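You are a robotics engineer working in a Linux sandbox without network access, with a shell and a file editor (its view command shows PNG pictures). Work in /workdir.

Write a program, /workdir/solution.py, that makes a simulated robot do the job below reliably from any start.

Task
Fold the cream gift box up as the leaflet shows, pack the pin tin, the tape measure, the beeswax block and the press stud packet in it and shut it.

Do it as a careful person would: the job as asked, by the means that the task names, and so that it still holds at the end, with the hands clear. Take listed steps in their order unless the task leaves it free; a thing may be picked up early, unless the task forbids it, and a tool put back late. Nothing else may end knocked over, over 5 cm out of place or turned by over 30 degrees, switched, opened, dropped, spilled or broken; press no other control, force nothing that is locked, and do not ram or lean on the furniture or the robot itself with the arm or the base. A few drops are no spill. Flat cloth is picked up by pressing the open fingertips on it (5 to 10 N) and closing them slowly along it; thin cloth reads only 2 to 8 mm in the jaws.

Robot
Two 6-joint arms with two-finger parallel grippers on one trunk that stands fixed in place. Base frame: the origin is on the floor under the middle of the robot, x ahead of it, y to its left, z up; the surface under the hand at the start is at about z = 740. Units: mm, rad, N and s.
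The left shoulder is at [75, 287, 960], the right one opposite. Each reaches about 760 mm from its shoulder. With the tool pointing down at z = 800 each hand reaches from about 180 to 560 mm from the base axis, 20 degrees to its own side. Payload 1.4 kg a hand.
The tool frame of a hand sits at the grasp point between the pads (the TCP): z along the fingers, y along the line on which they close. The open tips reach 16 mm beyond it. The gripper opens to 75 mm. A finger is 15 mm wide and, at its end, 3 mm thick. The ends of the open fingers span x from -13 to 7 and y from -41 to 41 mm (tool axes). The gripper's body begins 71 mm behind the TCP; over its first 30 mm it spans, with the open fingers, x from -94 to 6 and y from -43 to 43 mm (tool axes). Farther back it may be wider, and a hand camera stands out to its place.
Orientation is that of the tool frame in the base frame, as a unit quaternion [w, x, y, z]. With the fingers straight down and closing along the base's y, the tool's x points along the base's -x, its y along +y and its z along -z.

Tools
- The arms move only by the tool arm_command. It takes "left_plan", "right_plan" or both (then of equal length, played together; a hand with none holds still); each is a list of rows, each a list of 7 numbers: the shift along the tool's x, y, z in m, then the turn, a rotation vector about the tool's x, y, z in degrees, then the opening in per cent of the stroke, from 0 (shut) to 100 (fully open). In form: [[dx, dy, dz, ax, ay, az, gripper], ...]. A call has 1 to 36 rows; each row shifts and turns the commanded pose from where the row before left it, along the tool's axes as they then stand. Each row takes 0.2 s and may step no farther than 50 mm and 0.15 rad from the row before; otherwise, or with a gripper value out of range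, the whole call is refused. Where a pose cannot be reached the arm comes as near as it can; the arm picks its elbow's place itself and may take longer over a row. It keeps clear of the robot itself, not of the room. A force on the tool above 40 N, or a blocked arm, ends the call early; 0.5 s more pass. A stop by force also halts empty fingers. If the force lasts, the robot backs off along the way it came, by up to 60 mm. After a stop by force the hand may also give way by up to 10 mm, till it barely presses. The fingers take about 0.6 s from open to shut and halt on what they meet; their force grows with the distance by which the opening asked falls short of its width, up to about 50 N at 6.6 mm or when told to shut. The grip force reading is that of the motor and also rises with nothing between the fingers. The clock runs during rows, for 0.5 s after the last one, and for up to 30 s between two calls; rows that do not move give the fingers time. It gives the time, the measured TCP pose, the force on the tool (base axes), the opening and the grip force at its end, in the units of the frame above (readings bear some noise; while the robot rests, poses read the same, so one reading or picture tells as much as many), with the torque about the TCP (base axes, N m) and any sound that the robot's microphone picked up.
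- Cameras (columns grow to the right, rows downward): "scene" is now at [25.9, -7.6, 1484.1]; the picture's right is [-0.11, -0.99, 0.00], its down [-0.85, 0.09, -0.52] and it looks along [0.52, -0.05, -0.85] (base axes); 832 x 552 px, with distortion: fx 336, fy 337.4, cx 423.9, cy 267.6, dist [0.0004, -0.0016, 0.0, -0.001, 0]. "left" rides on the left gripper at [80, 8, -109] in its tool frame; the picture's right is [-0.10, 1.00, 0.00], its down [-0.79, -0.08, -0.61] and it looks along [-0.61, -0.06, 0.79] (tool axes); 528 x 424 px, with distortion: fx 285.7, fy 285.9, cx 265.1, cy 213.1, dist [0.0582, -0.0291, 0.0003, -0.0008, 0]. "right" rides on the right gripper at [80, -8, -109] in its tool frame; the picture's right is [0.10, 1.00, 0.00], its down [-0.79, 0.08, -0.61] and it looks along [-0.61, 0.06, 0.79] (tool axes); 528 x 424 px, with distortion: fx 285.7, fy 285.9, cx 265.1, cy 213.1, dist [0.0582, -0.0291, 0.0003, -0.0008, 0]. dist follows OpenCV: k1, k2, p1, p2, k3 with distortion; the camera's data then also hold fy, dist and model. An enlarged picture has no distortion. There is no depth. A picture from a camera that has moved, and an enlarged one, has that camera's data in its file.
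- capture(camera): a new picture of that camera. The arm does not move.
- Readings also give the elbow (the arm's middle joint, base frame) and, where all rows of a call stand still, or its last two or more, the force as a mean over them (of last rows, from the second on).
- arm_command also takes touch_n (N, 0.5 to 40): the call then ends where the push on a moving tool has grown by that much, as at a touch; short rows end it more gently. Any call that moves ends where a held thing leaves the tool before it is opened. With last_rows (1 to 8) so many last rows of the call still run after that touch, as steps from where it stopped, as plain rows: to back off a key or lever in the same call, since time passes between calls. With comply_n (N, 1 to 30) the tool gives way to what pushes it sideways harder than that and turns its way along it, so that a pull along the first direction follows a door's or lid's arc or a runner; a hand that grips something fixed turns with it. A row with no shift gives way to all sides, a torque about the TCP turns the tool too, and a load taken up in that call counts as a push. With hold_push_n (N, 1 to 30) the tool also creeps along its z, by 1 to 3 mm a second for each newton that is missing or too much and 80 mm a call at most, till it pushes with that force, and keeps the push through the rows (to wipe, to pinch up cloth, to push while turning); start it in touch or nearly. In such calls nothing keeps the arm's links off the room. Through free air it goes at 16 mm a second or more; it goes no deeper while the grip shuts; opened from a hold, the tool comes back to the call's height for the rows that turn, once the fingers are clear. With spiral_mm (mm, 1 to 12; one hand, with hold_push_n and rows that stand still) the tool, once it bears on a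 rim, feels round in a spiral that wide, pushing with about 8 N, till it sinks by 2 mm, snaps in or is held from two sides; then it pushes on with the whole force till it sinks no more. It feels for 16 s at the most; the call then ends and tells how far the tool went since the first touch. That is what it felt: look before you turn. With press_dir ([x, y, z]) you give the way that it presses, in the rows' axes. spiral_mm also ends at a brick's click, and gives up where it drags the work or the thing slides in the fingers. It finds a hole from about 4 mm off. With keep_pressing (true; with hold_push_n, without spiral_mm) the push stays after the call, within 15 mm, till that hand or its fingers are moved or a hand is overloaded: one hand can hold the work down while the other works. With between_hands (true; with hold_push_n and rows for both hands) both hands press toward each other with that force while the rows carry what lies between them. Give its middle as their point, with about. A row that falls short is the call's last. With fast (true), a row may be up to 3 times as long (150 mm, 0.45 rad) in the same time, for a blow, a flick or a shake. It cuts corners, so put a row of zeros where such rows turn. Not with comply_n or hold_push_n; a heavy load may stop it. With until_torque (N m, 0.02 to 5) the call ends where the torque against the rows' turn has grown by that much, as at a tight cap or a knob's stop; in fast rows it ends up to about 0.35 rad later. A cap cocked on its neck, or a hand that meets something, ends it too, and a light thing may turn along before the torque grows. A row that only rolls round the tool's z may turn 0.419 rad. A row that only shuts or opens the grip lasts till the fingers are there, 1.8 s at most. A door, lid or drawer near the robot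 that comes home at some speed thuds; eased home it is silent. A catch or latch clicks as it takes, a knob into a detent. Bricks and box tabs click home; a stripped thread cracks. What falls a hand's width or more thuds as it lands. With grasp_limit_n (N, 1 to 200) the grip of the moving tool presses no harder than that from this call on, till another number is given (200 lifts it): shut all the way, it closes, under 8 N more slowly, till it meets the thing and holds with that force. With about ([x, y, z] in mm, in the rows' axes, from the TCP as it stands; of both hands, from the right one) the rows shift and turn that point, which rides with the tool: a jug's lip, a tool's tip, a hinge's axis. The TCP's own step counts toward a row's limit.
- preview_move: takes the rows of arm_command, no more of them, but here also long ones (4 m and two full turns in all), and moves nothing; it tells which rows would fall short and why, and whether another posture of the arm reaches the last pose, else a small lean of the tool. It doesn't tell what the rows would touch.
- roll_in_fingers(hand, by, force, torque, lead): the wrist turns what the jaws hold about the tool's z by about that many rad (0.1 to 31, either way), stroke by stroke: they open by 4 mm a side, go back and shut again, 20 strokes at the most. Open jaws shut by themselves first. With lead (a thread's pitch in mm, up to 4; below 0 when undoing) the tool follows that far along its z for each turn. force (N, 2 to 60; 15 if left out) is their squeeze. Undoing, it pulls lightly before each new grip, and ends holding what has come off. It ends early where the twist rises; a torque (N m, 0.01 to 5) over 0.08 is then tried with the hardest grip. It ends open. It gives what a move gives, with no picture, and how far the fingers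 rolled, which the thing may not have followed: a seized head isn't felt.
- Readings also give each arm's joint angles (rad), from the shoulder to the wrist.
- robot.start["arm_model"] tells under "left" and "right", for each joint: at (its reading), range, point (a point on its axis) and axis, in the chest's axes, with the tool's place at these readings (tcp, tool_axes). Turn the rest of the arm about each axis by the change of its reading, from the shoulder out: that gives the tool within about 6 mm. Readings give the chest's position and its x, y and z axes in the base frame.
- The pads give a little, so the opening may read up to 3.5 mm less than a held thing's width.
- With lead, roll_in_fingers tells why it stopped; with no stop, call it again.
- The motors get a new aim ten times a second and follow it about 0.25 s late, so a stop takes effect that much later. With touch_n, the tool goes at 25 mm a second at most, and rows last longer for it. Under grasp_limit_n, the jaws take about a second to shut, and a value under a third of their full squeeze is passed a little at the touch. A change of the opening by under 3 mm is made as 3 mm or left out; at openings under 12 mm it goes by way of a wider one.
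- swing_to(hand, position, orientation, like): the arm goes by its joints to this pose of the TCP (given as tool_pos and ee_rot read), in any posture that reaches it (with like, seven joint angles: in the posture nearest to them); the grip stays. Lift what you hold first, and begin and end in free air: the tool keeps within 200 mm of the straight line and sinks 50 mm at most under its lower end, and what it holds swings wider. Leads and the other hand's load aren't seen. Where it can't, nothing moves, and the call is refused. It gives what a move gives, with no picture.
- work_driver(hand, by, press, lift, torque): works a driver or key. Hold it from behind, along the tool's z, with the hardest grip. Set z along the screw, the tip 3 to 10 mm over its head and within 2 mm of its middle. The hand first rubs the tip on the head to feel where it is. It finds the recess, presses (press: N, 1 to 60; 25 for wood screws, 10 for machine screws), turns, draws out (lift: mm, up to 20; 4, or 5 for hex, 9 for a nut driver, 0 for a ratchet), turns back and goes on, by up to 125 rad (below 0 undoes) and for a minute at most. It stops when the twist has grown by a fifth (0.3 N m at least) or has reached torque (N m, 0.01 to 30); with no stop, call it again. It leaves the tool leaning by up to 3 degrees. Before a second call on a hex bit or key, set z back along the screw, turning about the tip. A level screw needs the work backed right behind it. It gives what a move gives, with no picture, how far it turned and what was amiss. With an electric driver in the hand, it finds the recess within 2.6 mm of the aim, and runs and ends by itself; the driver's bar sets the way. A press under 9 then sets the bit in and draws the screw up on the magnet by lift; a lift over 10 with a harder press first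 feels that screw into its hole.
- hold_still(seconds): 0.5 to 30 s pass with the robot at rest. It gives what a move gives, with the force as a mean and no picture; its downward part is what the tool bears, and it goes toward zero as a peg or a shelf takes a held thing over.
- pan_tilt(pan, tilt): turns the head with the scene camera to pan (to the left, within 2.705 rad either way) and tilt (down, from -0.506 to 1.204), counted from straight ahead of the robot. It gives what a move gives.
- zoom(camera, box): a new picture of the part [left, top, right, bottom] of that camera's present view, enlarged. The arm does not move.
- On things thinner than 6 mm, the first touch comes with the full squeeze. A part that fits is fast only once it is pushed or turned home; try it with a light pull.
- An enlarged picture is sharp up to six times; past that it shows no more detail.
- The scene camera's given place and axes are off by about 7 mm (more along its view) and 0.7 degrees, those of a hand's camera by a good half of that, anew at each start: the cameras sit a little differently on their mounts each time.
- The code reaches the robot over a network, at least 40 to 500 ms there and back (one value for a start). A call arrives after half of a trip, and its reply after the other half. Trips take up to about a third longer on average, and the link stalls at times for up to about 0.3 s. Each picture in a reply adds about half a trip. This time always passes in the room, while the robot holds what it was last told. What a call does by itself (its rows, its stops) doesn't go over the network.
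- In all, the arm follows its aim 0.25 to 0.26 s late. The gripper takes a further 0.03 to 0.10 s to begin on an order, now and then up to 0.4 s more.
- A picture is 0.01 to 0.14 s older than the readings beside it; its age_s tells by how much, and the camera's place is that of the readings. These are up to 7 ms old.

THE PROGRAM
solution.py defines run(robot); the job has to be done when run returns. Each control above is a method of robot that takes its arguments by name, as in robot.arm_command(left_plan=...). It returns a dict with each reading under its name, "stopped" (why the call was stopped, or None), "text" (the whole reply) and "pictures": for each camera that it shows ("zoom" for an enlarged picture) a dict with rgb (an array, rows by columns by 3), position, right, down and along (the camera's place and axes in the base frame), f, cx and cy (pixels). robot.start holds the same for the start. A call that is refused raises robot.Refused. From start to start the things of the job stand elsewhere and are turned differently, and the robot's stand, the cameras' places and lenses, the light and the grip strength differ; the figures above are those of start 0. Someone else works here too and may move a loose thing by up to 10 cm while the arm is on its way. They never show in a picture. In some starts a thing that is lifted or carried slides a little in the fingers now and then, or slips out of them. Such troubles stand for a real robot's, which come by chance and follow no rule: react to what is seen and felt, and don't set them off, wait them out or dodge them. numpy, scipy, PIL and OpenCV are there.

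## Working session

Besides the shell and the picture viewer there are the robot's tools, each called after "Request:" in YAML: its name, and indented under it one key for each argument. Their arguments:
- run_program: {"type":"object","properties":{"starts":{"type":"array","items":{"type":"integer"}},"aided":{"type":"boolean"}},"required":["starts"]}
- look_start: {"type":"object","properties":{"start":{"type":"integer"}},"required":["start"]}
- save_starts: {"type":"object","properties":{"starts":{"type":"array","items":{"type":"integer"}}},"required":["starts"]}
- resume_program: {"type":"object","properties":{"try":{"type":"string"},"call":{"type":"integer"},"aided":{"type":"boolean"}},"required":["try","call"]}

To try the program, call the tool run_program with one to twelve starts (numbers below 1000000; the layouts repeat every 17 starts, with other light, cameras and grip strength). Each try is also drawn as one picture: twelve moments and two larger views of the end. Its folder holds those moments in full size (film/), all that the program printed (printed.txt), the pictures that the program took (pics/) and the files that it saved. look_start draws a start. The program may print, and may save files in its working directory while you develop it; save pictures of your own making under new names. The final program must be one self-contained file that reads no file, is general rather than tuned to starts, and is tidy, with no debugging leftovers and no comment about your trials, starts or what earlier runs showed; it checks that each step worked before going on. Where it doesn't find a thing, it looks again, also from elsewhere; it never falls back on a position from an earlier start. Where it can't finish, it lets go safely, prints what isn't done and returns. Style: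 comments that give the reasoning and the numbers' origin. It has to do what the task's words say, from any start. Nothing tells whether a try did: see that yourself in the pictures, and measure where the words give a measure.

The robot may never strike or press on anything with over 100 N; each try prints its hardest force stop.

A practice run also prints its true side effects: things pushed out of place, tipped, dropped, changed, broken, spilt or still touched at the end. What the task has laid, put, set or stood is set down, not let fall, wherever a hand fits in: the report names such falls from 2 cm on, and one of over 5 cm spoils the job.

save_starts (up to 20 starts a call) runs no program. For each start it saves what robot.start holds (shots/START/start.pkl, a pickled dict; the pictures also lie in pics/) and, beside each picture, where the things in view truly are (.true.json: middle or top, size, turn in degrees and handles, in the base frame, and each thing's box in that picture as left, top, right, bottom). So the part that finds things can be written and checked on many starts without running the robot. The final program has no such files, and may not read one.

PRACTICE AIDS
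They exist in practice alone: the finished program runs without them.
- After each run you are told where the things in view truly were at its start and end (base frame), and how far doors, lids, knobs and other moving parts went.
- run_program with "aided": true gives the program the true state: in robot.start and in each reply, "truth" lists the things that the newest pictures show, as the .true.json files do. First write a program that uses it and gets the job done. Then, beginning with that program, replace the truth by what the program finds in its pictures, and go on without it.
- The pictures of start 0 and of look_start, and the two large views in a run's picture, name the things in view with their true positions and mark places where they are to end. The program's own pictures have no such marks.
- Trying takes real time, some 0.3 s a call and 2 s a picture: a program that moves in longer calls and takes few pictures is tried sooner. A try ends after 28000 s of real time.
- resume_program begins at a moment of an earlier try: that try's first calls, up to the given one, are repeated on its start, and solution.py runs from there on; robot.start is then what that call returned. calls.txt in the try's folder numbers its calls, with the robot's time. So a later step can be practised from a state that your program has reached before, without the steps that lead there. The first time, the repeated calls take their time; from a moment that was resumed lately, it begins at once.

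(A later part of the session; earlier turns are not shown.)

```bash
cd /workdir; wc -l dev/p*.py; cat dev/p1_base.py
```

```text
  298 dev/p1_base.py
  428 dev/p2_model.py
  229 dev/p3_place.py
  205 dev/p4_items.py
  573 dev/p5_fold.py
   60 dev/p6_run.py
   10 dev/pic.py
 1803 total
import re
from collections import namedtuple
from functools import partial

import cv2
import numpy as np
from scipy.spatial.transform import Rotation

X, Y, Z = np.eye(3)
SIDES = ("left", "right")
DOWN = np.diag([-1.0, 1.0, -1.0])       # fingers straight down, camera toward the robot
TIP = np.array([0.0, 0.0, 16.0])        # middle of the fingers' ends in the tool frame
TABLE_Z = 740.0
TRUNK = np.array([150.0, 845.0])        # x and z of the front top edge of the robot's stand


class Trouble(Exception):
    """A step did not work and could not be put right."""


def unit(v):
    return np.asarray(v, float) / np.linalg.norm(v)


def turn(vector):
    """Rotation matrix of a rotation vector in rad."""
    return cv2.Rodrigues(np.asarray(vector, float))[0]


def rot(axis, degrees):
    return turn(unit(axis) * np.radians(degrees))


def rotvec(matrix):
    return Rotation.from_matrix(matrix).as_rotvec()


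def from_quat(q):
    return Rotation.from_quat([q[1], q[2], q[3], q[0]]).as_matrix()


def cs(degrees):
    return np.array([np.cos(np.radians(degrees)), np.sin(np.radians(degrees))])


def bearing(vector):
    return np.degrees(np.arctan2(vector[1], vector[0]))


def heading(degrees):
    return np.r_[cs(degrees), 0.0]


def tool(yaw, lean=0.0, toward=None):
    """Fingers down with their slanted side facing `yaw`, then leant so that the tips lead to `toward`."""
    return rot(np.cross(heading(yaw if toward is None else toward), Z), lean) @ rot(Z, yaw) @ DOWN


# ---------------------------------------------------------------- arms

# A way point: where the fingertips truly go, the opening in mm and the force that they exert there.
Way = namedtuple("Way", "p R grip push", defaults=(None, None, None))

JOINTS = [0, 1, 3, 4, 5, 6]             # the third of the seven listed joints is fixed
# Dry friction keeps each joint this far (rad) behind its command, and the gears have this much play.
DEAD_BAND = np.array([0.006, 0.024, 0.016, 0.015, 0.014, 0.012])
BACKLASH = np.array([0.003, 0.001, 0.0008, 0.001, 0.0025, 0.001])
STIFFNESS = np.array([80.0, 80.0, 80.0, 10.0, 10.0, 10.0])      # N m / rad


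class Arm:
    """Kinematics of one arm, and the command that its joints hold."""

    def __init__(self, start, side):
        model = start["arm_model"][side]
        chest = np.array(start["chest position"])
        self.side = side
        self.q0 = np.array(model["at"])[JOINTS]
        self.limits = np.array(model["range"])[JOINTS]
        self.points = np.array(model["point"])[JOINTS] + chest
        self.axes = np.array([unit(a) for a in np.array(model["axis"])[JOINTS]])
        self.R0 = Rotation.from_matrix(np.array(model["tool_axes"]).T).as_matrix()
        self.tip0 = np.array(model["tcp"]) + chest + self.R0 @ TIP
        self.offset = np.zeros(6)       # true joint angles less the read ones, found from pictures
        self.lead = np.array([-DEAD_BAND, DEAD_BAND])   # command less reading, going down and going up
        self.grip = start[side + "_width"]
        self.read(start)
        self.reset()

    def read(self, reply):
        q = np.array(reply[self.side + "_joint angles"])[JOINTS]
        # The tool's place is given more finely than the angles, so it refines them.
        p, R, J, _ = self.fk(q)
        miss = np.array(reply[self.side + "_tool_pos"]) + R @ TIP - p
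        self.q = q + J[:3].T @ np.linalg.solve(J[:3] @ J[:3].T + 1e4 * np.eye(3), miss)
        self.width = reply[self.side + "_width"]
        self.force = np.array(reply[self.side + "_contact_force"])

    def reset(self):
        """Take the measured pose as the commanded one, as the robot does after a stop."""
        self.command = self.q.copy()
        self.relax()

    def relax(self):
        """Aim at where the arm stands, so that it bears on nothing."""
        self.aim = self.q.copy()        # the reading that is wanted, plus what the push adds
        self.drag = np.zeros(6)         # -1 .. 1: the way in which each joint last went
        self.way = Way(*self.pose(), self.grip, np.zeros(3))

    def fk(self, q):
        """Fingertips' place, tool axes, Jacobian and joint places."""
        R, t, points, axes = np.eye(3), np.zeros(3), [], []
        for point, axis, angle in zip(self.points, self.axes, q - self.q0):
            points.append(R @ point + t)
            axes.append(R @ axis)
            step = turn(axis * angle)
            t = t + R @ (point - step @ point)
            R = R @ step
        p, points, axes = R @ self.tip0 + t, np.array(points), np.array(axes)
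        return p, R @ self.R0, np.vstack([np.cross(axes, p - points).T, axes.T]), points

    def ik(self, p, R, q):
        """Joint angles for a pose, from q on, or None."""
        weight = np.array([1, 1, 1, 200, 200, 200.0])
        for _ in range(40):
            p1, R1, J, _ = self.fk(q)
            miss = np.r_[p - p1, cv2.Rodrigues(R @ R1.T)[0].ravel()] * weight
            if np.abs(miss).max() < 0.02:
                return q
            J = J * weight[:, None]
            step = np.linalg.solve(J.T @ J + 25 * np.eye(6), J.T @ miss)
            q = q + step * min(1.0, 0.4 / np.abs(step).max())
        return None

    def true_q(self, offset=None):
        return self.q + (self.offset if offset is None else offset) - BACKLASH * self.drag

    def pose(self):
        """Where the fingertips truly are."""
        return self.fk(self.true_q())[:2]

    def miss(self):
        return np.linalg.norm(self.pose()[0] - self.way.p)

    def can(self, way):
        """Whether a pose is in reach, elbow up, with the hand camera clear of the trunk and the shoulder."""
        q = self.ik(way.p, way.R, self.aim + self.offset)
        if q is None or q[2] < 0.6:
            return False
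        camera = way.p + way.R @ (np.array([86.0, 0.0, -116.0]) - TIP)
        return (np.all(np.abs(q - self.offset - self.limits.mean(1)) < np.ptp(self.limits, axis=1) / 2 - 0.08)
                and np.linalg.norm(np.maximum(camera[[0, 2]] - TRUNK, 0)) > 32
                and np.linalg.norm((camera - self.points[0])[:2]) > 90)

    def radial(self, p):
        """Heading and distance of a place from the shoulder."""
        d = p[:2] - self.points[0][:2]
        return bearing(d), np.linalg.norm(d)

    def give(self, direction):
        """The tips' yield, mm per N, under a force along a direction."""
        J = self.fk(self.q)[2][:3]
        return J @ (J / STIFFNESS).T @ direction / 1000

    def steps(self, ways, speed, spin):
        """The way points cut into rows of at most `speed` mm and `spin` rad."""
        rows, a = [], self.way
        for way in ways:
            b = Way(*(old if new is None else new for old, new in zip(a, way)))
            d = rotvec(a.R.T @ b.R)
            n = int(np.ceil(max(np.linalg.norm(b.p - a.p) / speed, np.linalg.norm(d) / spin,
                                np.linalg.norm(b.push - a.push) / 5.0, 1.0)))
            rows += [Way(a.p + (b.p - a.p) * k, a.R @ turn(d * k), b.grip, a.push + (b.push - a.push) * k)
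                     for k in np.arange(1, n + 1) / n]
            a = b
        return rows

    def commands(self, rows):
        """For each row (command, aim, drag): the command leads the wanted angles by the dead band."""
        out, aim, drag, q = [], self.aim, self.drag, self.aim + self.offset
        for way in rows:
            q = self.ik(way.p, way.R, q)
            if q is None:
                raise Trouble(f"the {self.side} hand cannot reach {np.round(way.p)}")
            new = q - self.offset + self.fk(q)[2][:3].T @ way.push / 1000 / STIFFNESS
            drag = np.clip(drag + (new - aim) / 0.002, -1, 1)
            aim = new
            lead = np.abs(drag) * np.where(drag > 0, self.lead[1], self.lead[0])
            command = aim + lead + BACKLASH * drag
            if np.any(command < self.limits[:, 0]) or np.any(command > self.limits[:, 1]):
                raise Trouble(f"the {self.side} arm would pass a joint's end at {np.round(way.p)}")
            out.append((command, aim, drag))
        return out

    def row(self, q_from, q_to, grip):
        (p0, R0), (p1, R1) = self.fk(q_from)[:2], self.fk(q_to)[:2]
        shift = R0.T @ (p1 - R1 @ TIP - p0 + R0 @ TIP) / 1000
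        opening = np.clip(grip / 0.75, 0, 100)
        return [float(x) for x in (*shift, *np.degrees(rotvec(R0.T @ R1)), opening)]


def row_share(row):
    """A row's size as a share of the largest allowed one (50 mm, 0.15 rad, less a margin)."""
    return max(np.linalg.norm(row[:3]) / 0.048, np.linalg.norm(row[3:6]) / 8.3)


class Rig:
    """Moves both hands along way points."""

    def __init__(self, robot):
        self.robot = robot
        self.arms = {side: Arm(robot.start, side) for side in SIDES}
        self.clicks = 0

    def note(self, reply):
        self.clicks += str(reply.get("heard")).count("click")
        for arm in self.arms.values():
            arm.read(reply)
        return reply

    def move(self, speed=30.0, spin=0.12, rest=1, squeeze=None, settle=False, **ways):
        """Go along the way points, `speed` mm and `spin` rad a row at most, and stand for `rest` rows."""
        tracks = {side: self.arms[side].steps(w, speed, spin) for side, w in ways.items()}
        count = max(map(len, tracks.values())) + rest
        tracks = {side: t + t[-1:] * (count - len(t)) for side, t in tracks.items()}
        arms = {side: self.arms[side] for side in tracks}
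        plans = {side: arms[side].commands(t) for side, t in tracks.items()}
        done = 0
        while done < count:
            rows, owners = {side: [] for side in arms}, []
            for i in range(done, count):
                # Where joints turn round, the command jumps across their dead bands: split such rows.
                parts = int(max(row_share(arm.row(arm.command, plans[s][i][0], 0)) for s, arm in arms.items())) + 1
                if len(owners) + parts > 36:
                    break
                owners += [i] * parts
                for side, arm in arms.items():
                    qs = np.linspace(arm.command, plans[side][i][0], parts + 1)
                    rows[side] += [arm.row(a, b, tracks[side][i].grip) for a, b in zip(qs, qs[1:])]
                    arm.command, arm.aim, arm.drag = plans[side][i]
                    arm.way, arm.grip = tracks[side][i], tracks[side][i].grip
            limit, squeeze = {"grasp_limit_n": squeeze} if squeeze else {}, None
            reply = self.note(self.robot.arm_command(**{side + "_plan": r for side, r in rows.items()}, **limit))
            stop, done = reply["stopped"] or "", owners[-1] + 1
            short = re.search(r".*(out of reach|would meet).*", reply["text"])
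            if "left the tool" in stop:
                # Card that is only steered between the fingers ends calls this way too: carry on.
                # Any stop sets both arms' commands back, so the other arm has to be told again too.
                for side, arm in self.arms.items():
                    if side not in arms:
                        arms[side], tracks[side] = arm, [arm.way] * count
                        plans[side] = [(arm.command, arm.aim, arm.drag)] * count
                    arm.command = arm.q.copy()
                row = re.search(r"row (\d+)", stop)
                done = min(owners[min(int(row[1]), len(owners)) - 1 if row else -1] + 1, count - 1)
            elif stop or short:
                for arm in self.arms.values() if stop else arms.values():
                    arm.reset()
                raise Trouble(stop or short[0])
        if settle:
            self.settle(*ways)

    def wait(self, seconds):
        self.note(self.robot.hold_still(seconds=seconds))

    def let_go(self, side, opening):
        """Take the load off the arm first, so that it does not spring away when the jaws open."""
        self.arms[side].relax()
        self.move(rest=0, **{side: [Way(None)]})
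        self.move(rest=3, squeeze=200, **{side: [Way(None, grip=opening)]})

    def settle(self, *sides, within=1.0):
        """In free air: learn the dead bands from what is left over, till the tips are where they should be."""
        arms = [self.arms[side] for side in sides]
        leads, shifts = {arm: arm.lead.copy() for arm in arms}, dict.fromkeys(arms, 0.0)
        for _ in range(3):
            late = [arm for arm in arms if arm.miss() > within]
            if not late:
                return
            for arm in late:
                left_over = arm.aim - (arm.q - BACKLASH * arm.drag)
                if np.any(np.abs(left_over) > 2 * DEAD_BAND + 0.01):
                    # Too much for friction: the robot's command is not where it was thought to be.
                    arm.command, shifts[arm] = arm.command - left_over, shifts[arm] + left_over
                    continue
                for j in np.flatnonzero(np.abs(left_over) > 0.001):
                    if abs(arm.drag[j]) == 1:
                        k = int(arm.drag[j] > 0)
                        arm.lead[k, j] += 0.8 * left_over[j]
                    if left_over[j] * arm.drag[j] > 0 or abs(left_over[j]) > 0.003:
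                        arm.drag[j] = np.sign(left_over[j])
                arm.lead = np.clip(arm.lead, [-2 * DEAD_BAND, 0.3 * DEAD_BAND], [-0.3 * DEAD_BAND, 2 * DEAD_BAND])
            self.move(rest=1, **{arm.side: [Way(None)] for arm in late})
        for arm in arms:
            if arm.miss() > 8:      # it was not in free air, so what was learnt is wrong
                arm.lead, arm.command = leads[arm], arm.command + shifts[arm]
                raise Trouble(f"the {arm.side} hand is held up by something")
```

```bash
cd /workdir; cat dev/p2_model.py
```

```text
# ---------------------------------------------------------------- the box

def mirrored(half):
    return half + [(-u, v) for u, v in half[::-1]]


def blank_panels():
    """name: (parent, a point on the crease, the way the panel extends from it, outline), measured on the flat blank.

    u runs across the box, away from the robot; v runs from the lid to the front wall.
    """
    panels = {
        "base": ("table", (0, 80.0), (0, -1), mirrored([(96, 79.6), (96, -79.6)])),
        "front": ("base", (0, 79.6), (0, 1), mirrored([(96, 134.6), (96, 79.6)])),
        "rim": ("front", (0, 134.6), (0, 1), mirrored([(93, 139.4), (93, 134.6)])),
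        "inner": ("rim", (0, 139.4), (0, 1), mirrored([(35.5, 192.5), (37, 194.3), (68.5, 194.3), (70, 192.5),
                                                       (90.5, 192.5), (93, 139.4)])),
        "back": ("base", (0, -79.6), (0, -1), mirrored([(96, -79.6), (96, -134.6)])),
        "lid": ("back", (0, -134.6), (0, -1), mirrored([(92.4, -134.6), (92.4, -286)])),
        "flap": ("lid", (0, -286), (0, -1), mirrored([(88, -286), (76, -333.5)])),
    }
    ear = [(97.5, 77.3), (97.5, 136.3), (139.5, 136.3), (149.5, 116.5), (149.5, 77.3)]
    wing = [(92.4, -138.5), (102, -140.5), (111, -146), (121, -157), (130, -171), (140, -191), (140, -263),
            (92.4, -281)]
    for name, s in (("far", 1), ("near", -1)):
        panels[name] = ("base", (96 * s, 0), (s, 0), [(u * s, v) for u, v in
                                                     ((96, 77.3), (151, 77.3), (151, -77.3), (96, -77.3))])
        for end, t in (("front", 1), ("back", -1)):
            panels[f"{name} {end} ear"] = (name, (0, 77.3 * t), (0, t), [(u * s, v * t) for u, v in ear])
        panels[name + " wing"] = ("lid", (92.4 * s, 0), (s, 0), [(u * s, v) for u, v in wing])
    return panels


PANELS = blank_panels()
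CREASES = list(PANELS)      # the base's "crease" is its front edge on the table, about which the tray is tipped
CARD = 1.6      # thickness, mm


def edge_samples(step=4.0):
    """Points along all panels' edges on the flat blank: place, direction, outward normal, panel's index."""
    out = []
    for index, (_, _, _, outline) in enumerate(PANELS.values()):
        corners = np.c_[np.array(outline, float), np.zeros(len(outline))]
        sense = np.sign(np.cross(corners, np.roll(corners, -1, 0))[:, 2].sum())
        for a, b in zip(corners, np.roll(corners, -1, 0)):
            length, along = np.linalg.norm(b - a), unit(b - a)
            out += [(a + along * s, along, np.cross(along, Z) * sense, index)
                    for s in np.arange(3.0, length - 2.9, step)]
    return [np.array(column) for column in zip(*out)]


def within(outline, u, v):
    inside = np.zeros(len(u), bool)
    for (u0, v0), (u1, v1) in zip(outline, outline[1:] + outline[:1]):
        if v0 != v1:
            inside ^= ((v0 > v) != (v1 > v)) & (u < u0 + (v - v0) * (u1 - u0) / (v1 - v0))
    return inside


EDGE_POINT, EDGE_ALONG, EDGE_OUT, EDGE_PANEL = edge_samples()
# Cut edges, as against creases: no other panel adjoins them.
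EDGE_CUT = ~np.any([within(panel[3], *(EDGE_POINT + 0.5 * EDGE_OUT)[:, :2].T) for panel in PANELS.values()], 0)
CORNERS = [np.c_[panel[3], np.zeros(len(panel[3]))] for panel in PANELS.values()]


def panel_frames(place, angles):
    """Rotation and shift that carry each panel from the flat blank into the room."""
    frames = {"table": (turn(Z * place[2]), np.array([place[0], place[1], TABLE_Z + CARD / 2]))}
    for name, angle in zip(CREASES, angles):
        parent, point, way, _ = PANELS[name]
        (R, t), point = frames[parent], np.array([*point, 0.0])
        step = turn(np.array([way[1], -way[0], 0.0]) * angle)
        frames[name] = (R @ step, t + R @ (point - step @ point))
    del frames["table"]
    return frames


def corners(frames):
    return [points @ R.T + t for points, (R, t) in zip(CORNERS, frames.values())]


def hidden(frames, eye, points, beyond=False):
    """Which sight lines meet a panel before their point (with `beyond`: anywhere)."""
    met = np.zeros(len(points), bool)
    for name, (R, t) in frames.items():
        a, d = (eye - t) @ R, (points - eye) @ R
        share = -a[2] / np.where(np.abs(d[:, 2]) < 1e-6, 1e-6, d[:, 2])
        met |= (within(PANELS[name][3], *(a[:2] + share[:, None] * d[:, :2]).T) & (share > 0)
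                & (beyond | (share < 1 - 1.5 / np.linalg.norm(d, axis=1))))
    return met


# ---------------------------------------------------------------- the things to pack

# Length and width in mm; the tint (see View); the share of it from which a pixel counts, which is higher where
# shaded card or the floor has a paler form of it; and how far the hue may stray, as light off the card warms it.
Item = namedtuple("Item", "size round tint share stray")
ITEMS = {
    "press stud packet": Item((60, 40), False, (-0.11, 0.17), 0.45, 0.45),
    "pin tin": Item((48, 48), True, (1.17, -0.27), 0.62, 0.3),
    "beeswax block": Item((55, 34), False, (0.49, -1.07), 0.76, 0.35),
    "tape measure": Item((50, 50), True, (-0.43, -0.59), 0.45, 0.7),
}
ITEM_HEIGHT = 18.5
Sighting = namedtuple("Sighting", "xy yaw score")      # yaw: the heading of the long side


def outside(item, yaw, dx, dy):
    """How far points at these offsets from a thing's middle lie outside its footprint (below 0: inside)."""
    if item.round:
        return np.hypot(dx, dy) - item.size[0] / 2
    c, s = cs(yaw)
    return np.maximum(np.abs(c * dx + s * dy) - item.size[0] / 2, np.abs(c * dy - s * dx) - item.size[1] / 2)


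# ---------------------------------------------------------------- pictures

def table_colour(rgb):
    """The log colour of the blue table, which is the bluest large thing in a picture."""
    log = np.log(cv2.GaussianBlur(rgb.astype(np.float32), (0, 0), 2) + 6).reshape(-1, 3)
    log = log[log[:, 2] > np.percentile(log[:, 2], 25)]     # dark pixels have no telling colour
    blueness = log[:, 2] - log[:, 0]
    return np.median(log[blueness > np.percentile(blueness, 95) - 0.15], 0)


class View:
    """A picture with its lens, and the place and axes (columns: right, down, along) given for its camera."""

    def __init__(self, picture, camera, table):
        self.camera, self.rgb = camera, picture["rgb"]
        # Tint: log(red / green) and log(blue / green), less the table's in that camera, which takes out the
        # light and the colour cast. Grey is then at about (0.23, -0.14) and the card at (0.29, -0.30).
        self.log = np.log(cv2.GaussianBlur(self.rgb.astype(np.float32), (0, 0), 0.7) + 6)
        red, green, blue = np.moveaxis(self.log - table, -1, 0)
        red, blue = red - green, blue - green
        self.tint, self.warm = np.dstack([red, blue]), red - blue
        self.table = (self.warm < 0.22) & (blue > -0.2)
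        self.card = ((self.warm > 0.46) & (blue < -0.2) & (blue > -0.85) & (red > 0.12) & (red < 0.2 - 0.6 * blue)
                     & (green > -0.45))
        self.f = np.array([picture["f"], picture.get("fy", picture["f"])])
        self.centre = np.array([picture["cx"], picture["cy"]])
        self.dist = np.array(picture.get("dist", np.zeros(5)))
        self.p = np.array(picture["position"], float)
        self.R = Rotation.from_matrix(np.c_[picture["right"], picture["down"], picture["along"]]).as_matrix()

    def pixels(self, points):
        """Pixels of points given in the camera's axes."""
        x, y = np.moveaxis(points[..., :2] / np.maximum(points[..., 2:], 1.0), -1, 0)
        k1, k2, p1, p2, _ = self.dist
        r2 = np.minimum(x * x + y * y, 2.0)     # the lens model holds only inside the picture
        g = 1 + k1 * r2 + k2 * r2 * r2
        return self.centre + self.f * np.stack([x * g + 2 * p1 * x * y + p2 * (r2 + 2 * x * x),
                                                y * g + 2 * p2 * x * y + p1 * (r2 + 2 * y * y)], -1)

    def share(self, item):
        """For each pixel, how much of a thing's tint it has; -1 where it has another hue."""
        tint = np.float32(item.tint)
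        share = self.tint @ tint / (tint @ tint)
        off = np.linalg.norm(self.tint - share[..., None] * tint, axis=-1) / np.linalg.norm(tint)
        return np.where(off < item.stray * np.abs(share) + 0.04 / np.linalg.norm(tint), share, -1)

    def inside(self, px, margin=3):
        size = np.array(self.rgb.shape[1::-1])
        return np.all((px > margin) & (px < size - 1 - margin), -1)


def sample(image, px):
    px = px.astype(np.float32)
    return cv2.remap(image, px[..., 0], px[..., 1], cv2.INTER_LINEAR, borderMode=cv2.BORDER_REPLICATE)


# The estimate's parts: joint offsets and camera mounts (shift, turn), the box's x, y and turn, its creases,
# and what a single picture's camera pose is off by beyond that.
OFFSET = {"left": slice(0, 6), "right": slice(6, 12)}
MOUNT = {"left": slice(12, 18), "right": slice(18, 24), "scene": slice(24, 30)}
PLACE, FOLDS, JITTER = slice(30, 33), slice(33, 33 + len(CREASES)), slice(33 + len(CREASES), 39 + len(CREASES))
APEX = np.array([[6.3, -39.0, 15.0], [6.3, 39.0, 15.0]])    # the open fingers' ends as the hand camera sees them


class Estimate:
    """An iterated Kalman filter over the robot's errors and the box's state, fed with edges in pictures."""

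    def __init__(self, rig):
        self.rig = rig
        self.x, spread = np.zeros(JITTER.stop), np.full(JITTER.stop, 1e-4)
        for side in SIDES:
            spread[OFFSET[side]] = [0.02, 0.03, 0.03, 0.05, 0.04, 0.05]
            spread[MOUNT[side]] = [4, 4, 4, 0.006, 0.006, 0.006]
        spread[MOUNT["scene"]] = [6, 6, 9, 0.011, 0.011, 0.011]
        self.P = np.diag(spread ** 2)

    def forget(self, part, spread, value=None):
        self.P[part, :] = self.P[:, part] = 0
        index = np.arange(len(self.x))[part]
        self.P[index, index] = np.square(spread)
        if value is not None:
            self.x[part] = value

    def loosen(self, part, spread):
        index = np.arange(len(self.x))[part]
        self.P[index, index] += np.square(spread)

    def camera_pose(self, view, x=None):
        x = self.x if x is None else x
        p, R, mount = view.p, view.R, x[MOUNT[view.camera]]
        p, R = p + R @ mount[:3], R @ turn(mount[3:])
        if view.camera in SIDES:
            arm = self.rig.arms[view.camera]
            (p0, R0), (p1, R1) = arm.fk(arm.q)[:2], arm.fk(arm.true_q(x[OFFSET[view.camera]]))[:2]
            step = turn(x[JITTER][3:]) @ R1 @ R0.T
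            p, R = p1 + x[JITTER][:3] + step @ (p - p0), step @ R
        return p, R

    def edge_points(self, x, chosen, lift):
        frames = panel_frames(x[PLACE], x[FOLDS])
        R, t = (np.array([f[k] for f in frames.values()])[EDGE_PANEL[chosen]] for k in (0, 1))
        return np.einsum("nij,nj->ni", R, EDGE_POINT[chosen] + lift) + t

    def update(self, residual, parts, x, noise, robust=True):
        """Gauss-Newton on the prior and robustly weighted residuals; gives the new state and its covariance."""
        index = np.concatenate([np.arange(len(x))[part] for part in parts])
        information = np.linalg.inv(self.P)
        for _ in range(2):
            e = residual(x)
            J = np.zeros((len(e), len(x)))
            for i in index:
                nudged = x.copy()
                nudged[i] += 1e-4
                J[:, i] = (residual(nudged) - e) / 1e-4
            step = np.zeros(len(x))
            for _ in range(4):
                w = 1 / (1 + robust * ((e + J @ step) / noise) ** 2) ** 2 / noise ** 2
                H = J.T @ (w[:, None] * J) + information
                step = -np.linalg.solve(H, J.T @ (w * e) + information @ (x - self.x))
            x = x + step
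        return x, np.linalg.inv(H)

    def accept(self, x, P):
        self.x, self.P = x, (P + P.T) / 2
        for side, arm in self.rig.arms.items():
            # The arm stays where it is, so its way point moves with the new offsets.
            q = arm.ik(arm.way.p, arm.way.R, arm.aim + arm.offset)
            p, R = arm.fk(q - arm.offset + x[OFFSET[side]])[:2]
            arm.offset, arm.way = x[OFFSET[side]].copy(), arm.way._replace(p=p, R=R)

    def see_fingertips(self, view):
        """The open fingers' ends in a hand's picture tell where its camera sits."""
        arm = self.rig.arms[view.camera]
        p, R = arm.fk(arm.q)[:2]
        points = (p + (APEX - TIP) @ R.T - view.p) @ view.R

        def predict(x):
            mount = x[MOUNT[view.camera]]
            return view.pixels((points - mount[:3]) @ turn(mount[3:]))

        found = [finger_apex(view.rgb.max(2).astype(np.float32), px) for px in predict(self.x)]
        if any(px is None for px in found):
            return False
        self.accept(*self.update(lambda x: (predict(x) - found).ravel(), [MOUNT[view.camera]], self.x, 1.0, False))
        return True

    def see_outline(self, view, reach, guess=None):
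        """Fit the card's outline against the blue table; gives the number of edge points that agree."""
        self.forget(JITTER, [0.8] * 3 + [0.003] * 3, 0.0)
        red, light = np.exp(view.log[..., 0]), np.exp(view.log[..., 1])
        parts = [MOUNT[view.camera], PLACE, FOLDS]
        if view.camera in SIDES:
            parts += [OFFSET[view.camera], JITTER]
        x = self.x if guess is None else guess
        for span in [s for s in (48, 24, 12, 6, 4) if s <= reach]:
            chosen, lift, px, normal = self.silhouette(view, x)
            t = np.arange(-span - 3, span + 3.1, 0.5)
            line = px[:, None] + normal[:, None] * t[:, None]
            w, l, r = (sample(image, line) for image in (view.warm, light, red))
            # Card inside, table outside; a much darker outside is a finger.
            step = (r[:, 5:-7] - r[:, 7:-5]) * ((w[:, :-12] > 0.44) & (w[:, 12:] < 0.25)
                                                & (l[:, 12:] > 0.3 * l[:, :-12]))
            k, i = step[:, 1:-1].argmax(1) + 1, np.arange(len(px))
            bend = np.minimum(-1e-3, step[i, k - 1] - 2 * step[i, k] + step[i, k + 1])
            target = px + normal * (t[6:-6][k] + 0.25 * (step[i, k - 1] - step[i, k + 1]) / bend)[:, None]
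            good = step[i, k] > 8
            if good.sum() < 20:
                return 0
            chosen, lift, target, normal = chosen[good], lift[good], target[good], normal[good]

            def residual(x):
                p, R = self.camera_pose(view, x)
                return ((view.pixels((self.edge_points(x, chosen, lift) - p) @ R) - target) * normal).sum(1)

            x, P = self.update(residual, parts, x, span / 4)
        self.accept(x, P)
        return int((np.abs(residual(x)) < 1.5).sum())

    def silhouette(self, view, x):
        """The edge samples on the box's outline in a picture: indices, lift to the card's face, pixels, normals."""
        p, R = self.camera_pose(view, x)
        frames = panel_frames(x[PLACE], x[FOLDS])
        every = np.arange(len(EDGE_POINT))
        point = self.edge_points(x, every, 0.0)
        along, out, up = (self.edge_points(x, every, d) - point for d in (EDGE_ALONG, EDGE_OUT, Z))
        across = np.cross(point - p, along)
        across *= (np.sign((across * out).sum(1)) / np.linalg.norm(across, axis=1))[:, None]
        clear = ~hidden(frames, p, point + 2.5 * across, beyond=True)
        lift = np.sign((across * up).sum(1))[:, None] * Z * CARD / 2
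        local = (self.edge_points(x, every, lift) - p) @ R
        px = view.pixels(local)
        tangent = view.pixels(local + along @ R) - px
        normal = np.c_[tangent[:, 1], -tangent[:, 0]] / (np.linalg.norm(tangent, axis=1)[:, None] + 1e-9)
        normal *= np.sign(((view.pixels(local + across @ R) - px) * normal).sum(1))[:, None]
        keep = clear & (local[:, 2] > 30) & view.inside(px)
        return every[keep], lift[keep], px[keep], normal[keep]

    def misfit(self, view):
        """A function of the state: in mm^2, the table that the box would cover less the card that it covers."""
        p, R = self.camera_pose(view)
        area = (2 * np.linalg.norm(np.r_[self.x[PLACE][:2], TABLE_Z] - p) / view.f[0]) ** 2
        evidence = area * (view.table.astype(np.float32) - view.card)[::2, ::2]
        # Card before card shows only by its cut edges, which are thin lines poor in blue.
        line = cv2.morphologyEx(view.log[..., 2], cv2.MORPH_BLACKHAT, np.ones((7, 7)))
        amid_card = (cv2.blur(np.float32(view.card), (9, 9)) > 0.3) & (cv2.blur(np.float32(view.table), (9, 9)) < 0.1)
        line = (cv2.dilate(np.clip(line / 0.4, 0, 1), np.ones((3, 3))) - 0.3) * amid_card
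        cut = np.flatnonzero(EDGE_CUT)

        def cost(x, lines):
            frames = panel_frames(x[PLACE], x[FOLDS])
            covered = np.zeros(evidence.shape, np.uint8)
            for points in corners(frames):
                cv2.fillPoly(covered, [np.int32(view.pixels((points - p) @ R) * 4)], 1, shift=3)
            total = evidence[covered > 0].sum()
            if lines:
                points = self.edge_points(x, cut, 0.0)
                points = points[(self.edge_points(x, cut, EDGE_OUT[cut]) - points)[:, 2] > 0.5]     # facing up
                points = points[~hidden(frames, p, points + Z)]
                if len(points):
                    total -= 25 * sample(line, view.pixels((points - p) @ R)[None]).sum()
            return total

        return cost

    def see_box(self, view, anywhere=False):
        """Search for the box's place and its uncertain creases, then fit them finely."""
        cost, spread = self.misfit(view), np.sqrt(np.diag(self.P))
        moves = np.vstack([np.zeros(3), np.eye(3), -np.eye(3)]) * [1, 1, 0.007]

        def ranked(x, index, values, lines=False, pull=0.0):
            trials = np.tile(x, (len(values), 1))
            trials[:, index] = values
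            return trials[np.argsort([cost(t, lines) + pull * ((t - self.x)[index] ** 2).sum() for t in trials],
                                     kind="stable")]

        def climb(x, steps):
            for step in steps:
                x = ranked(x, PLACE, x[PLACE] + step * moves)[0]
            for i in range(FOLDS.start, FOLDS.stop):
                if spread[i] > 0.04:
                    # Where nothing shows, a slight pull keeps the crease at what is expected.
                    values = self.x[i] + np.arange(-3 * spread[i], 3 * spread[i], 0.03)
                    x = ranked(x, i, np.clip(values, -1.1, 1.95), True, 8 / spread[i] ** 2)[0]
            return x

        starts = [self.x]
        if anywhere:
            # The blank is nearly symmetric, so the best place for every heading is followed up.
            starts = [ranked(self.x, PLACE, [(x, y, yaw) for x in range(260, 600, 45) for y in range(-480, 140, 45)])[0]
                      for yaw in np.arange(-np.pi, np.pi, 0.3)]
        found = [climb(climb(x, (24,) * 5 + (12, 12, 12, 6, 6, 6, 3, 3, 3)), (3, 3, 1.5, 1.5)) for x in starts]
        before, fits = (self.x, self.P), [(39, self.x, self.P)]     # fewer than 40 edge points prove nothing
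        for x in sorted(found, key=lambda x: cost(x, False))[:8]:
            self.x, self.P = (a.copy() for a in before)
            self.loosen(PLACE, x[PLACE] - self.x[PLACE])
            self.x[FOLDS] = x[FOLDS]
            fits.append((self.see_outline(view, 24 if anywhere else 6, x), self.x, self.P))
        count, x, P = max(fits, key=lambda fit: fit[0])
        self.accept(x, P)
        return count

    def from_above(self, view, image, xs, ys, z):
        """An image of a view laid onto the level plane at z, with rows along x; 0 where it is out of view."""
        p, R = self.camera_pose(view)
        local = (np.stack(np.broadcast_arrays(xs[:, None], ys[None], z), -1) - p) @ R
        px = view.pixels(local)
        return sample(image.astype(np.float32), px) * (view.inside(px, 0) & (local[..., 2] > 30))

    def find_item(self, view, item, middle, half, step):
        """The best match of a thing's footprint within `half` mm of `middle`, or None."""
        xs, ys = (c + np.arange(-h - 45, h + 45, step) for c, h in zip(middle, half))
        # What has the thing's colour both at the height of its top and of its foot is its footprint.
        share = view.share(item)
        share = np.minimum(*(cv2.morphologyEx(self.from_above(view, share, xs, ys, TABLE_Z + z), cv2.MORPH_CLOSE,
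                                              np.ones((12 // step + 1,) * 2))      # closed over white lettering
                             for z in (1.0, ITEM_HEIGHT)))
        if item.tint[1] > 0:
            # Shadows make the table bluer, and light off the card makes a blue thing less so.
            share -= np.maximum(cv2.morphologyEx(share, cv2.MORPH_OPEN, np.ones((64 // step + 1,) * 2)), -0.25)
        like = np.clip((share - item.share) / 0.2 + 0.5, 0, 1)
        offsets = np.arange(-(44 // step), 44 // step + 1) * step
        found = []
        for yaw in [0] if item.round else range(0, 180, 3):
            d = outside(item, yaw, offsets[:, None], offsets[None])
            template = np.float32(np.clip(-d / 2, -1, 1) * (d < 8))
            score = cv2.filter2D(like, -1, template / template[d < 0].sum(), borderType=cv2.BORDER_CONSTANT)
            i, j = np.unravel_index(score.argmax(), score.shape)
            found.append(Sighting(np.array([xs[i], ys[j]]), yaw, score[i, j]))
        found = max(found, key=lambda sighting: sighting.score)
        return found if found.score > 0.35 else None


def finger_apex(bright, guess):
    """The topmost point of the dark finger near a pixel, or None where the background is dark too."""
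    x0, y0 = int(guess[0]) - 30, int(guess[1]) - 30
    patch = bright[y0:y0 + 75, x0:x0 + 61]
    dark = (patch < np.percentile(patch[55:], 10) * 1.5 + 12).astype(np.uint8)
    labels = cv2.connectedComponents(dark)[1]
    if not dark[-3:].any():
        return None
    ys, xs = np.nonzero(labels == np.bincount(labels[-3:][dark[-3:] > 0]).argmax())
    top = ys.min()
    ends = xs[ys < top + 4]
    if not 4 <= top <= 60 or np.ptp(ends) > 12 or not 2 <= ends.mean() <= 58:
        return None
    middle = round(ends.mean())
    column = patch[top - 4:top + 6, middle - 1:middle + 2].mean(1)
    high, low = column[0], column[-2:].mean()
    if high < 1.6 * low:
        return None
    return np.array([x0 + ends.mean(), y0 + top - 4.5 + np.clip((column - low) / (high - low), 0, 1).sum()])
```

```bash
cd /workdir; cat dev/p3_place.py
```

```text
# ---------------------------------------------------------------- moving and looking

NO_PUSH = np.zeros(3)
# Out of the head camera's view of the work.
PARK = {"left": Way(np.array([330.0, 380.0, 960.0]), DOWN, 75, NO_PUSH),
        "right": Way(np.array([300.0, -480.0, 960.0]), tool(-30), 75, NO_PUSH)}
HEAD = (-0.1, 1.1)      # pan and tilt that show the whole table
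# Shift in x and y, height, twist and tilt of the hand: different enough to tell the joints' errors apart.
CALIBRATION_VIEWS = ((0, 0, 130, 0, 0), (30, 40, 110, -55, 10), (-20, 40, 110, 55, 10), (0, 60, 90, 0, 25))


def place_of(x, y, degrees):
    return np.array([x, y, np.radians(degrees)], float)


def carried(way, before, after):
    """A way point taken along by a panel that moves from one frame to another."""
    step = after[0] @ before[0].T
    return way._replace(p=step @ (way.p - before[1]) + after[1], R=step @ way.R)


def backed(way, distance, up=0.0):
    """A way point drawn back along the fingers, bearing on nothing."""
    return way._replace(p=way.p - distance * way.R[:, 2] + up * Z, push=NO_PUSH)


class Workplace:
    """Moves given in the box's frame (u, v, height over the table), and the looks that keep that frame true."""

    def __init__(self, robot):
        self.robot, self.rig = robot, Rig(robot)
        self.arms, self.est = self.rig.arms, Estimate(self.rig)
        self.tables = {camera: table_colour(picture["rgb"]) for camera, picture in robot.start["pictures"].items()}
        self.scene = None       # the head camera's whole view
        self.goal = None        # where the blank is folded

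    @property
    def place(self):
        return self.est.x[PLACE].copy()

    @property
    def axes(self):
        return turn(Z * self.place[2])

    @property
    def origin(self):
        return np.r_[self.place[:2], TABLE_Z]

    def angle(self, crease):
        return np.degrees(self.est.x[FOLDS][CREASES.index(crease)])

    def expect(self, crease, degrees, spread=1.0):
        i = FOLDS.start + CREASES.index(crease)
        self.est.forget(slice(i, i + 1), np.radians(spread), np.radians(degrees))

    def doubt(self, creases, degrees):
        """Have the next look search for creases that may have moved by about so much."""
        for crease in creases:
            i = FOLDS.start + CREASES.index(crease)
            self.est.loosen(slice(i, i + 1), np.radians(degrees))

    def frame(self, panel, angles=(), place=None):
        """A panel's frame as it is, or as it would be with some creases at other angles."""
        angles = dict(angles)
        return panel_frames(self.place if place is None else place,
                            np.radians([angles.get(name, self.angle(name)) for name in CREASES]))[panel]

    def at(self, p, R, grip=None, push=NO_PUSH, point=TIP):
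        """The way point that puts a point of the tool at a place of the box's frame."""
        R = self.axes @ R
        return Way(self.origin + self.axes @ p - R @ (point - TIP), R, grip, self.axes @ push)

    def where(self, side, point=TIP):
        """The place of a point of the tool in the box's frame."""
        p, R = self.arms[side].pose()
        return (p + R @ (point - TIP) - self.origin) @ self.axes

    @staticmethod
    def astride(frame, spot, pointing, flip, grip, above=0.0):
        """Jaws either side of a panel; the spot and the fingers' heading are given on the flat blank."""
        (R, t), z, y = frame, heading(pointing), flip * Z
        return Way(R @ np.r_[spot, above] + t, R @ np.c_[np.cross(y, z), y, z], grip, NO_PUSH)

    def go(self, side, *ways, **options):
        self.rig.move(**{side: list(ways)}, **options)

    def shut(self, side, force=200):
        """Shut the jaws; tells whether card is between them (it reads about 1.2 mm, nothing reads 0)."""
        self.go(side, Way(None, grip=0), rest=4 if force == 200 else 6, squeeze=force)
        return self.arms[side].width > 0.5

    def park(self, side):
        """Straight up over everything that stands on the table, then aside."""
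        way = self.arms[side].way
        if np.linalg.norm(way.p - PARK[side].p) > 60:
            up = backed(way, 0, max(0.0, TABLE_Z + 110 - way.p[2]))
            self.go(side, *[up] * bool(self.arms[side].can(up)), PARK[side], speed=35)

    def picture(self, camera):
        return View(self.robot.capture(camera=camera)["pictures"][camera], camera, self.tables[camera])

    def turn_head(self, pan, tilt):
        self.robot.pan_tilt(pan=pan, tilt=tilt)
        self.scene = self.picture("scene")

    def zoom(self, points, margin):
        """An enlarged picture from the head round some points, with a margin in pixels of the whole view."""
        px = self.scene.pixels((points - self.scene.p) @ self.scene.R)
        middle, half = (px.max(0) + px.min(0)) / 2, np.ptp(px, axis=0) / 2 + margin
        size = np.array(self.scene.rgb.shape[1::-1]) - 1
        half = size * min(0.5, (half / size).max())
        middle = np.clip(middle, half, size - half)
        reply = self.robot.zoom(camera="scene", box=[int(c) for c in (*(middle - half), *(middle + half))])
        return View(reply["pictures"]["zoom"], "scene", self.tables["scene"])

    def look(self):
        """Find the box again: it creeps under the fingers, and someone may have moved it."""
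        self.est.loosen(PLACE, [6, 6, 0.04])
        for margin in (28, 90):
            view = self.zoom(np.vstack(corners(panel_frames(self.place, self.est.x[FOLDS]))), margin)
            before = self.place
            if self.est.see_box(view) >= 60 and (margin > 28 or np.linalg.norm((self.place - before)[:2]) < 35):
                return
        raise Trouble("the box is not where it was, and is not to be seen nearby")

    def find_blank(self):
        for side in SIDES:
            self.park(side)
        for pan in (0.0, -0.4, 0.4):
            self.turn_head(HEAD[0] + pan, HEAD[1])
            self.est.forget(PLACE, [300, 300, 3], [400, -150, 0])
            # Walls and floor can have the card's colour too, so only what the table surrounds counts.
            table = cv2.findNonZero(cv2.morphologyEx(np.uint8(self.scene.table), cv2.MORPH_OPEN, np.ones((15, 15))))
            if table is not None:
                self.scene.card &= cv2.fillPoly(np.zeros(self.scene.card.shape), [cv2.convexHull(table)], 1) > 0
            found = self.est.see_box(self.scene, anywhere=True) >= 150
            if found:
                break
        else:
            raise Trouble("the flat box is not to be seen")
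        if pan:
            self.turn_head(*HEAD)
        self.look()

    def choose_place(self):
        """The box is folded where both arms reach all round it, as far out as the leaflet leaves room."""
        xs, ys = np.arange(400.0, 680, 4), np.arange(-480.0, 160, 4)
        view = self.zoom(np.array([[x, y, TABLE_Z] for x in xs[[0, -1]] for y in ys[[0, -1]]]), 10)
        free = np.uint8(self.est.from_above(view, view.table, xs, ys, TABLE_Z) > 0.5)
        for points in corners(panel_frames(self.place, self.est.x[FOLDS])):
            cv2.fillPoly(free, [np.int32((points[:, 1::-1] - [ys[0], xs[0]]) / 4)], 1)
        # Of what covers the table, only the leaflet is wider than 140 mm.
        leaflet = cv2.morphologyEx(1 - cv2.morphologyEx(free, cv2.MORPH_CLOSE, np.ones((4, 4))), cv2.MORPH_OPEN,
                                   np.ones((9, 35)), borderType=cv2.BORDER_CONSTANT, borderValue=0)
        room = cv2.distanceTransform(1 - leaflet, cv2.DIST_L2, 5)
        # The blank's far edge, and the fingers that push the far wall and its ears.
        outermost = np.array([(140, -263), (140, -191), (150, -116), (151, -50), (165, 25), (160, 110)])
        for x in range(390, 355, -5):
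            self.goal = place_of(x, -110, 10)
            cells = (self.goal[:2] + outermost @ turn(-Z * self.goal[2])[:2, :2] - [xs[0], ys[0]]) / 4
            if room[tuple(np.int32(cells).T)].min() > 14 / 4:
                break

    def calibrate(self):
        """Fit each arm's joint errors (centimetres at the tips) to its camera's views of the flat blank."""
        for side, sign in (("right", -1), ("left", 1)):
            arm, good = self.arms[side], 0
            self.est.loosen(OFFSET[side], 0.004)
            for x, y, height, twist, tilt in CALIBRATION_VIEWS:
                target = self.origin + [x, sign * (y + 30) - 30, height]
                azimuth, distance = arm.radial(target)
                # A blank out of reach is looked at from afar.
                target -= heading(azimuth) * max(0.0, distance - 560)
                lean = np.clip((distance - 380) / 6, 0, 45) + tilt
                ways = (Way(target + up * Z, tool(azimuth + twist * k, min(lean + more, 55), azimuth), 75, NO_PUSH)
                        for k, more, up in ((1, 0, 0), (1, 10, 0), (0.5, 10, 0), (1, -10, 30), (0.5, 20, 0)))
                way = next(filter(arm.can, ways), None)
                if way is not None:
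                    self.go(side, way, speed=40, rest=2)
                    self.rig.settle(side, within=3)
                    view = self.picture(side)
                    self.est.see_fingertips(view)
                    good += self.est.see_outline(view, 48) >= 40
            self.park(side)
            if good < 2:
                raise Trouble(f"the {side} hand's camera does not make out the flat box")

    def lean_out(self, side, p):
        """Fingers down at a place, leant as far as the reach needs."""
        azimuth, distance = self.arms[side].radial(p)
        return tool(azimuth, np.clip((distance - 440) / 4.2, 15 if distance > 300 else 0, 46))

    def slide_blank(self):
        """Drag the flat blank to its place of work under the fingertips: two hands turn it, one only shifts it."""
        def way(side, place, height, force=0.0):
            p = np.r_[place[:2], TABLE_Z + height] + turn(Z * place[2]) @ np.r_[spots[side], 0]
            return Way(p, self.lean_out(side, p), 0, -force * Z)

        for _ in range(7):
            start, end = self.place, self.goal.copy()
            if np.linalg.norm((end - start)[:2]) < 10 and abs(end[2] - start[2]) < 0.06:
                return
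            end[2] = start[2] + np.clip(end[2] - start[2], -0.9, 0.9)
            spots = {"left": (0, 105), "right": (0, -200)}
            if not all(self.arms[s].can(way(s, place, z)) for s in SIDES for place in (start, end) for z in (2, 70)):
                spots, end[2] = {"right": (0, -60)}, start[2]       # the blank's centre of area
            self.rig.move(**{s: [way(s, start, 70)] for s in spots})
            self.look()
            if np.linalg.norm((self.place - start)[:2]) > 15:
                continue
            self.rig.move(speed=15, settle=True, **{s: [way(s, start, 10)] for s in spots})
            # With 7 N the rubber tips hold the card far better than the table does.
            self.rig.move(speed=3, **{s: [way(s, start, 2, 7)] for s in spots})
            spots = {s: self.where(s)[:2] for s in spots}
            path = np.linspace(start, end, 5)[1:]
            self.rig.move(speed=8, **{s: [way(s, place, 2, 7) for place in path] for s in spots})
            for _ in range(3):
                lags = {s: (way(s, end, 2).p - self.arms[s].pose()[0]) * [1, 1, 0] for s in spots}
                if max(map(np.linalg.norm, lags.values())) < 4:
                    break
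                self.rig.move(speed=5, **{s: [Way(self.arms[s].way.p + lags[s])] for s in spots})
            tips = {s: self.arms[s].pose()[0] for s in spots}
            self.rig.move(speed=15, **{s: [Way(p + 3 * Z, push=NO_PUSH), Way(p + 70 * Z)] for s, p in tips.items()})
            self.rig.move(speed=40, **{s: [PARK[s]] for s in spots})
            self.est.forget(PLACE, [10, 10, 0.05], end)
            self.look()
        raise Trouble("the flat box does not follow the fingers")
```

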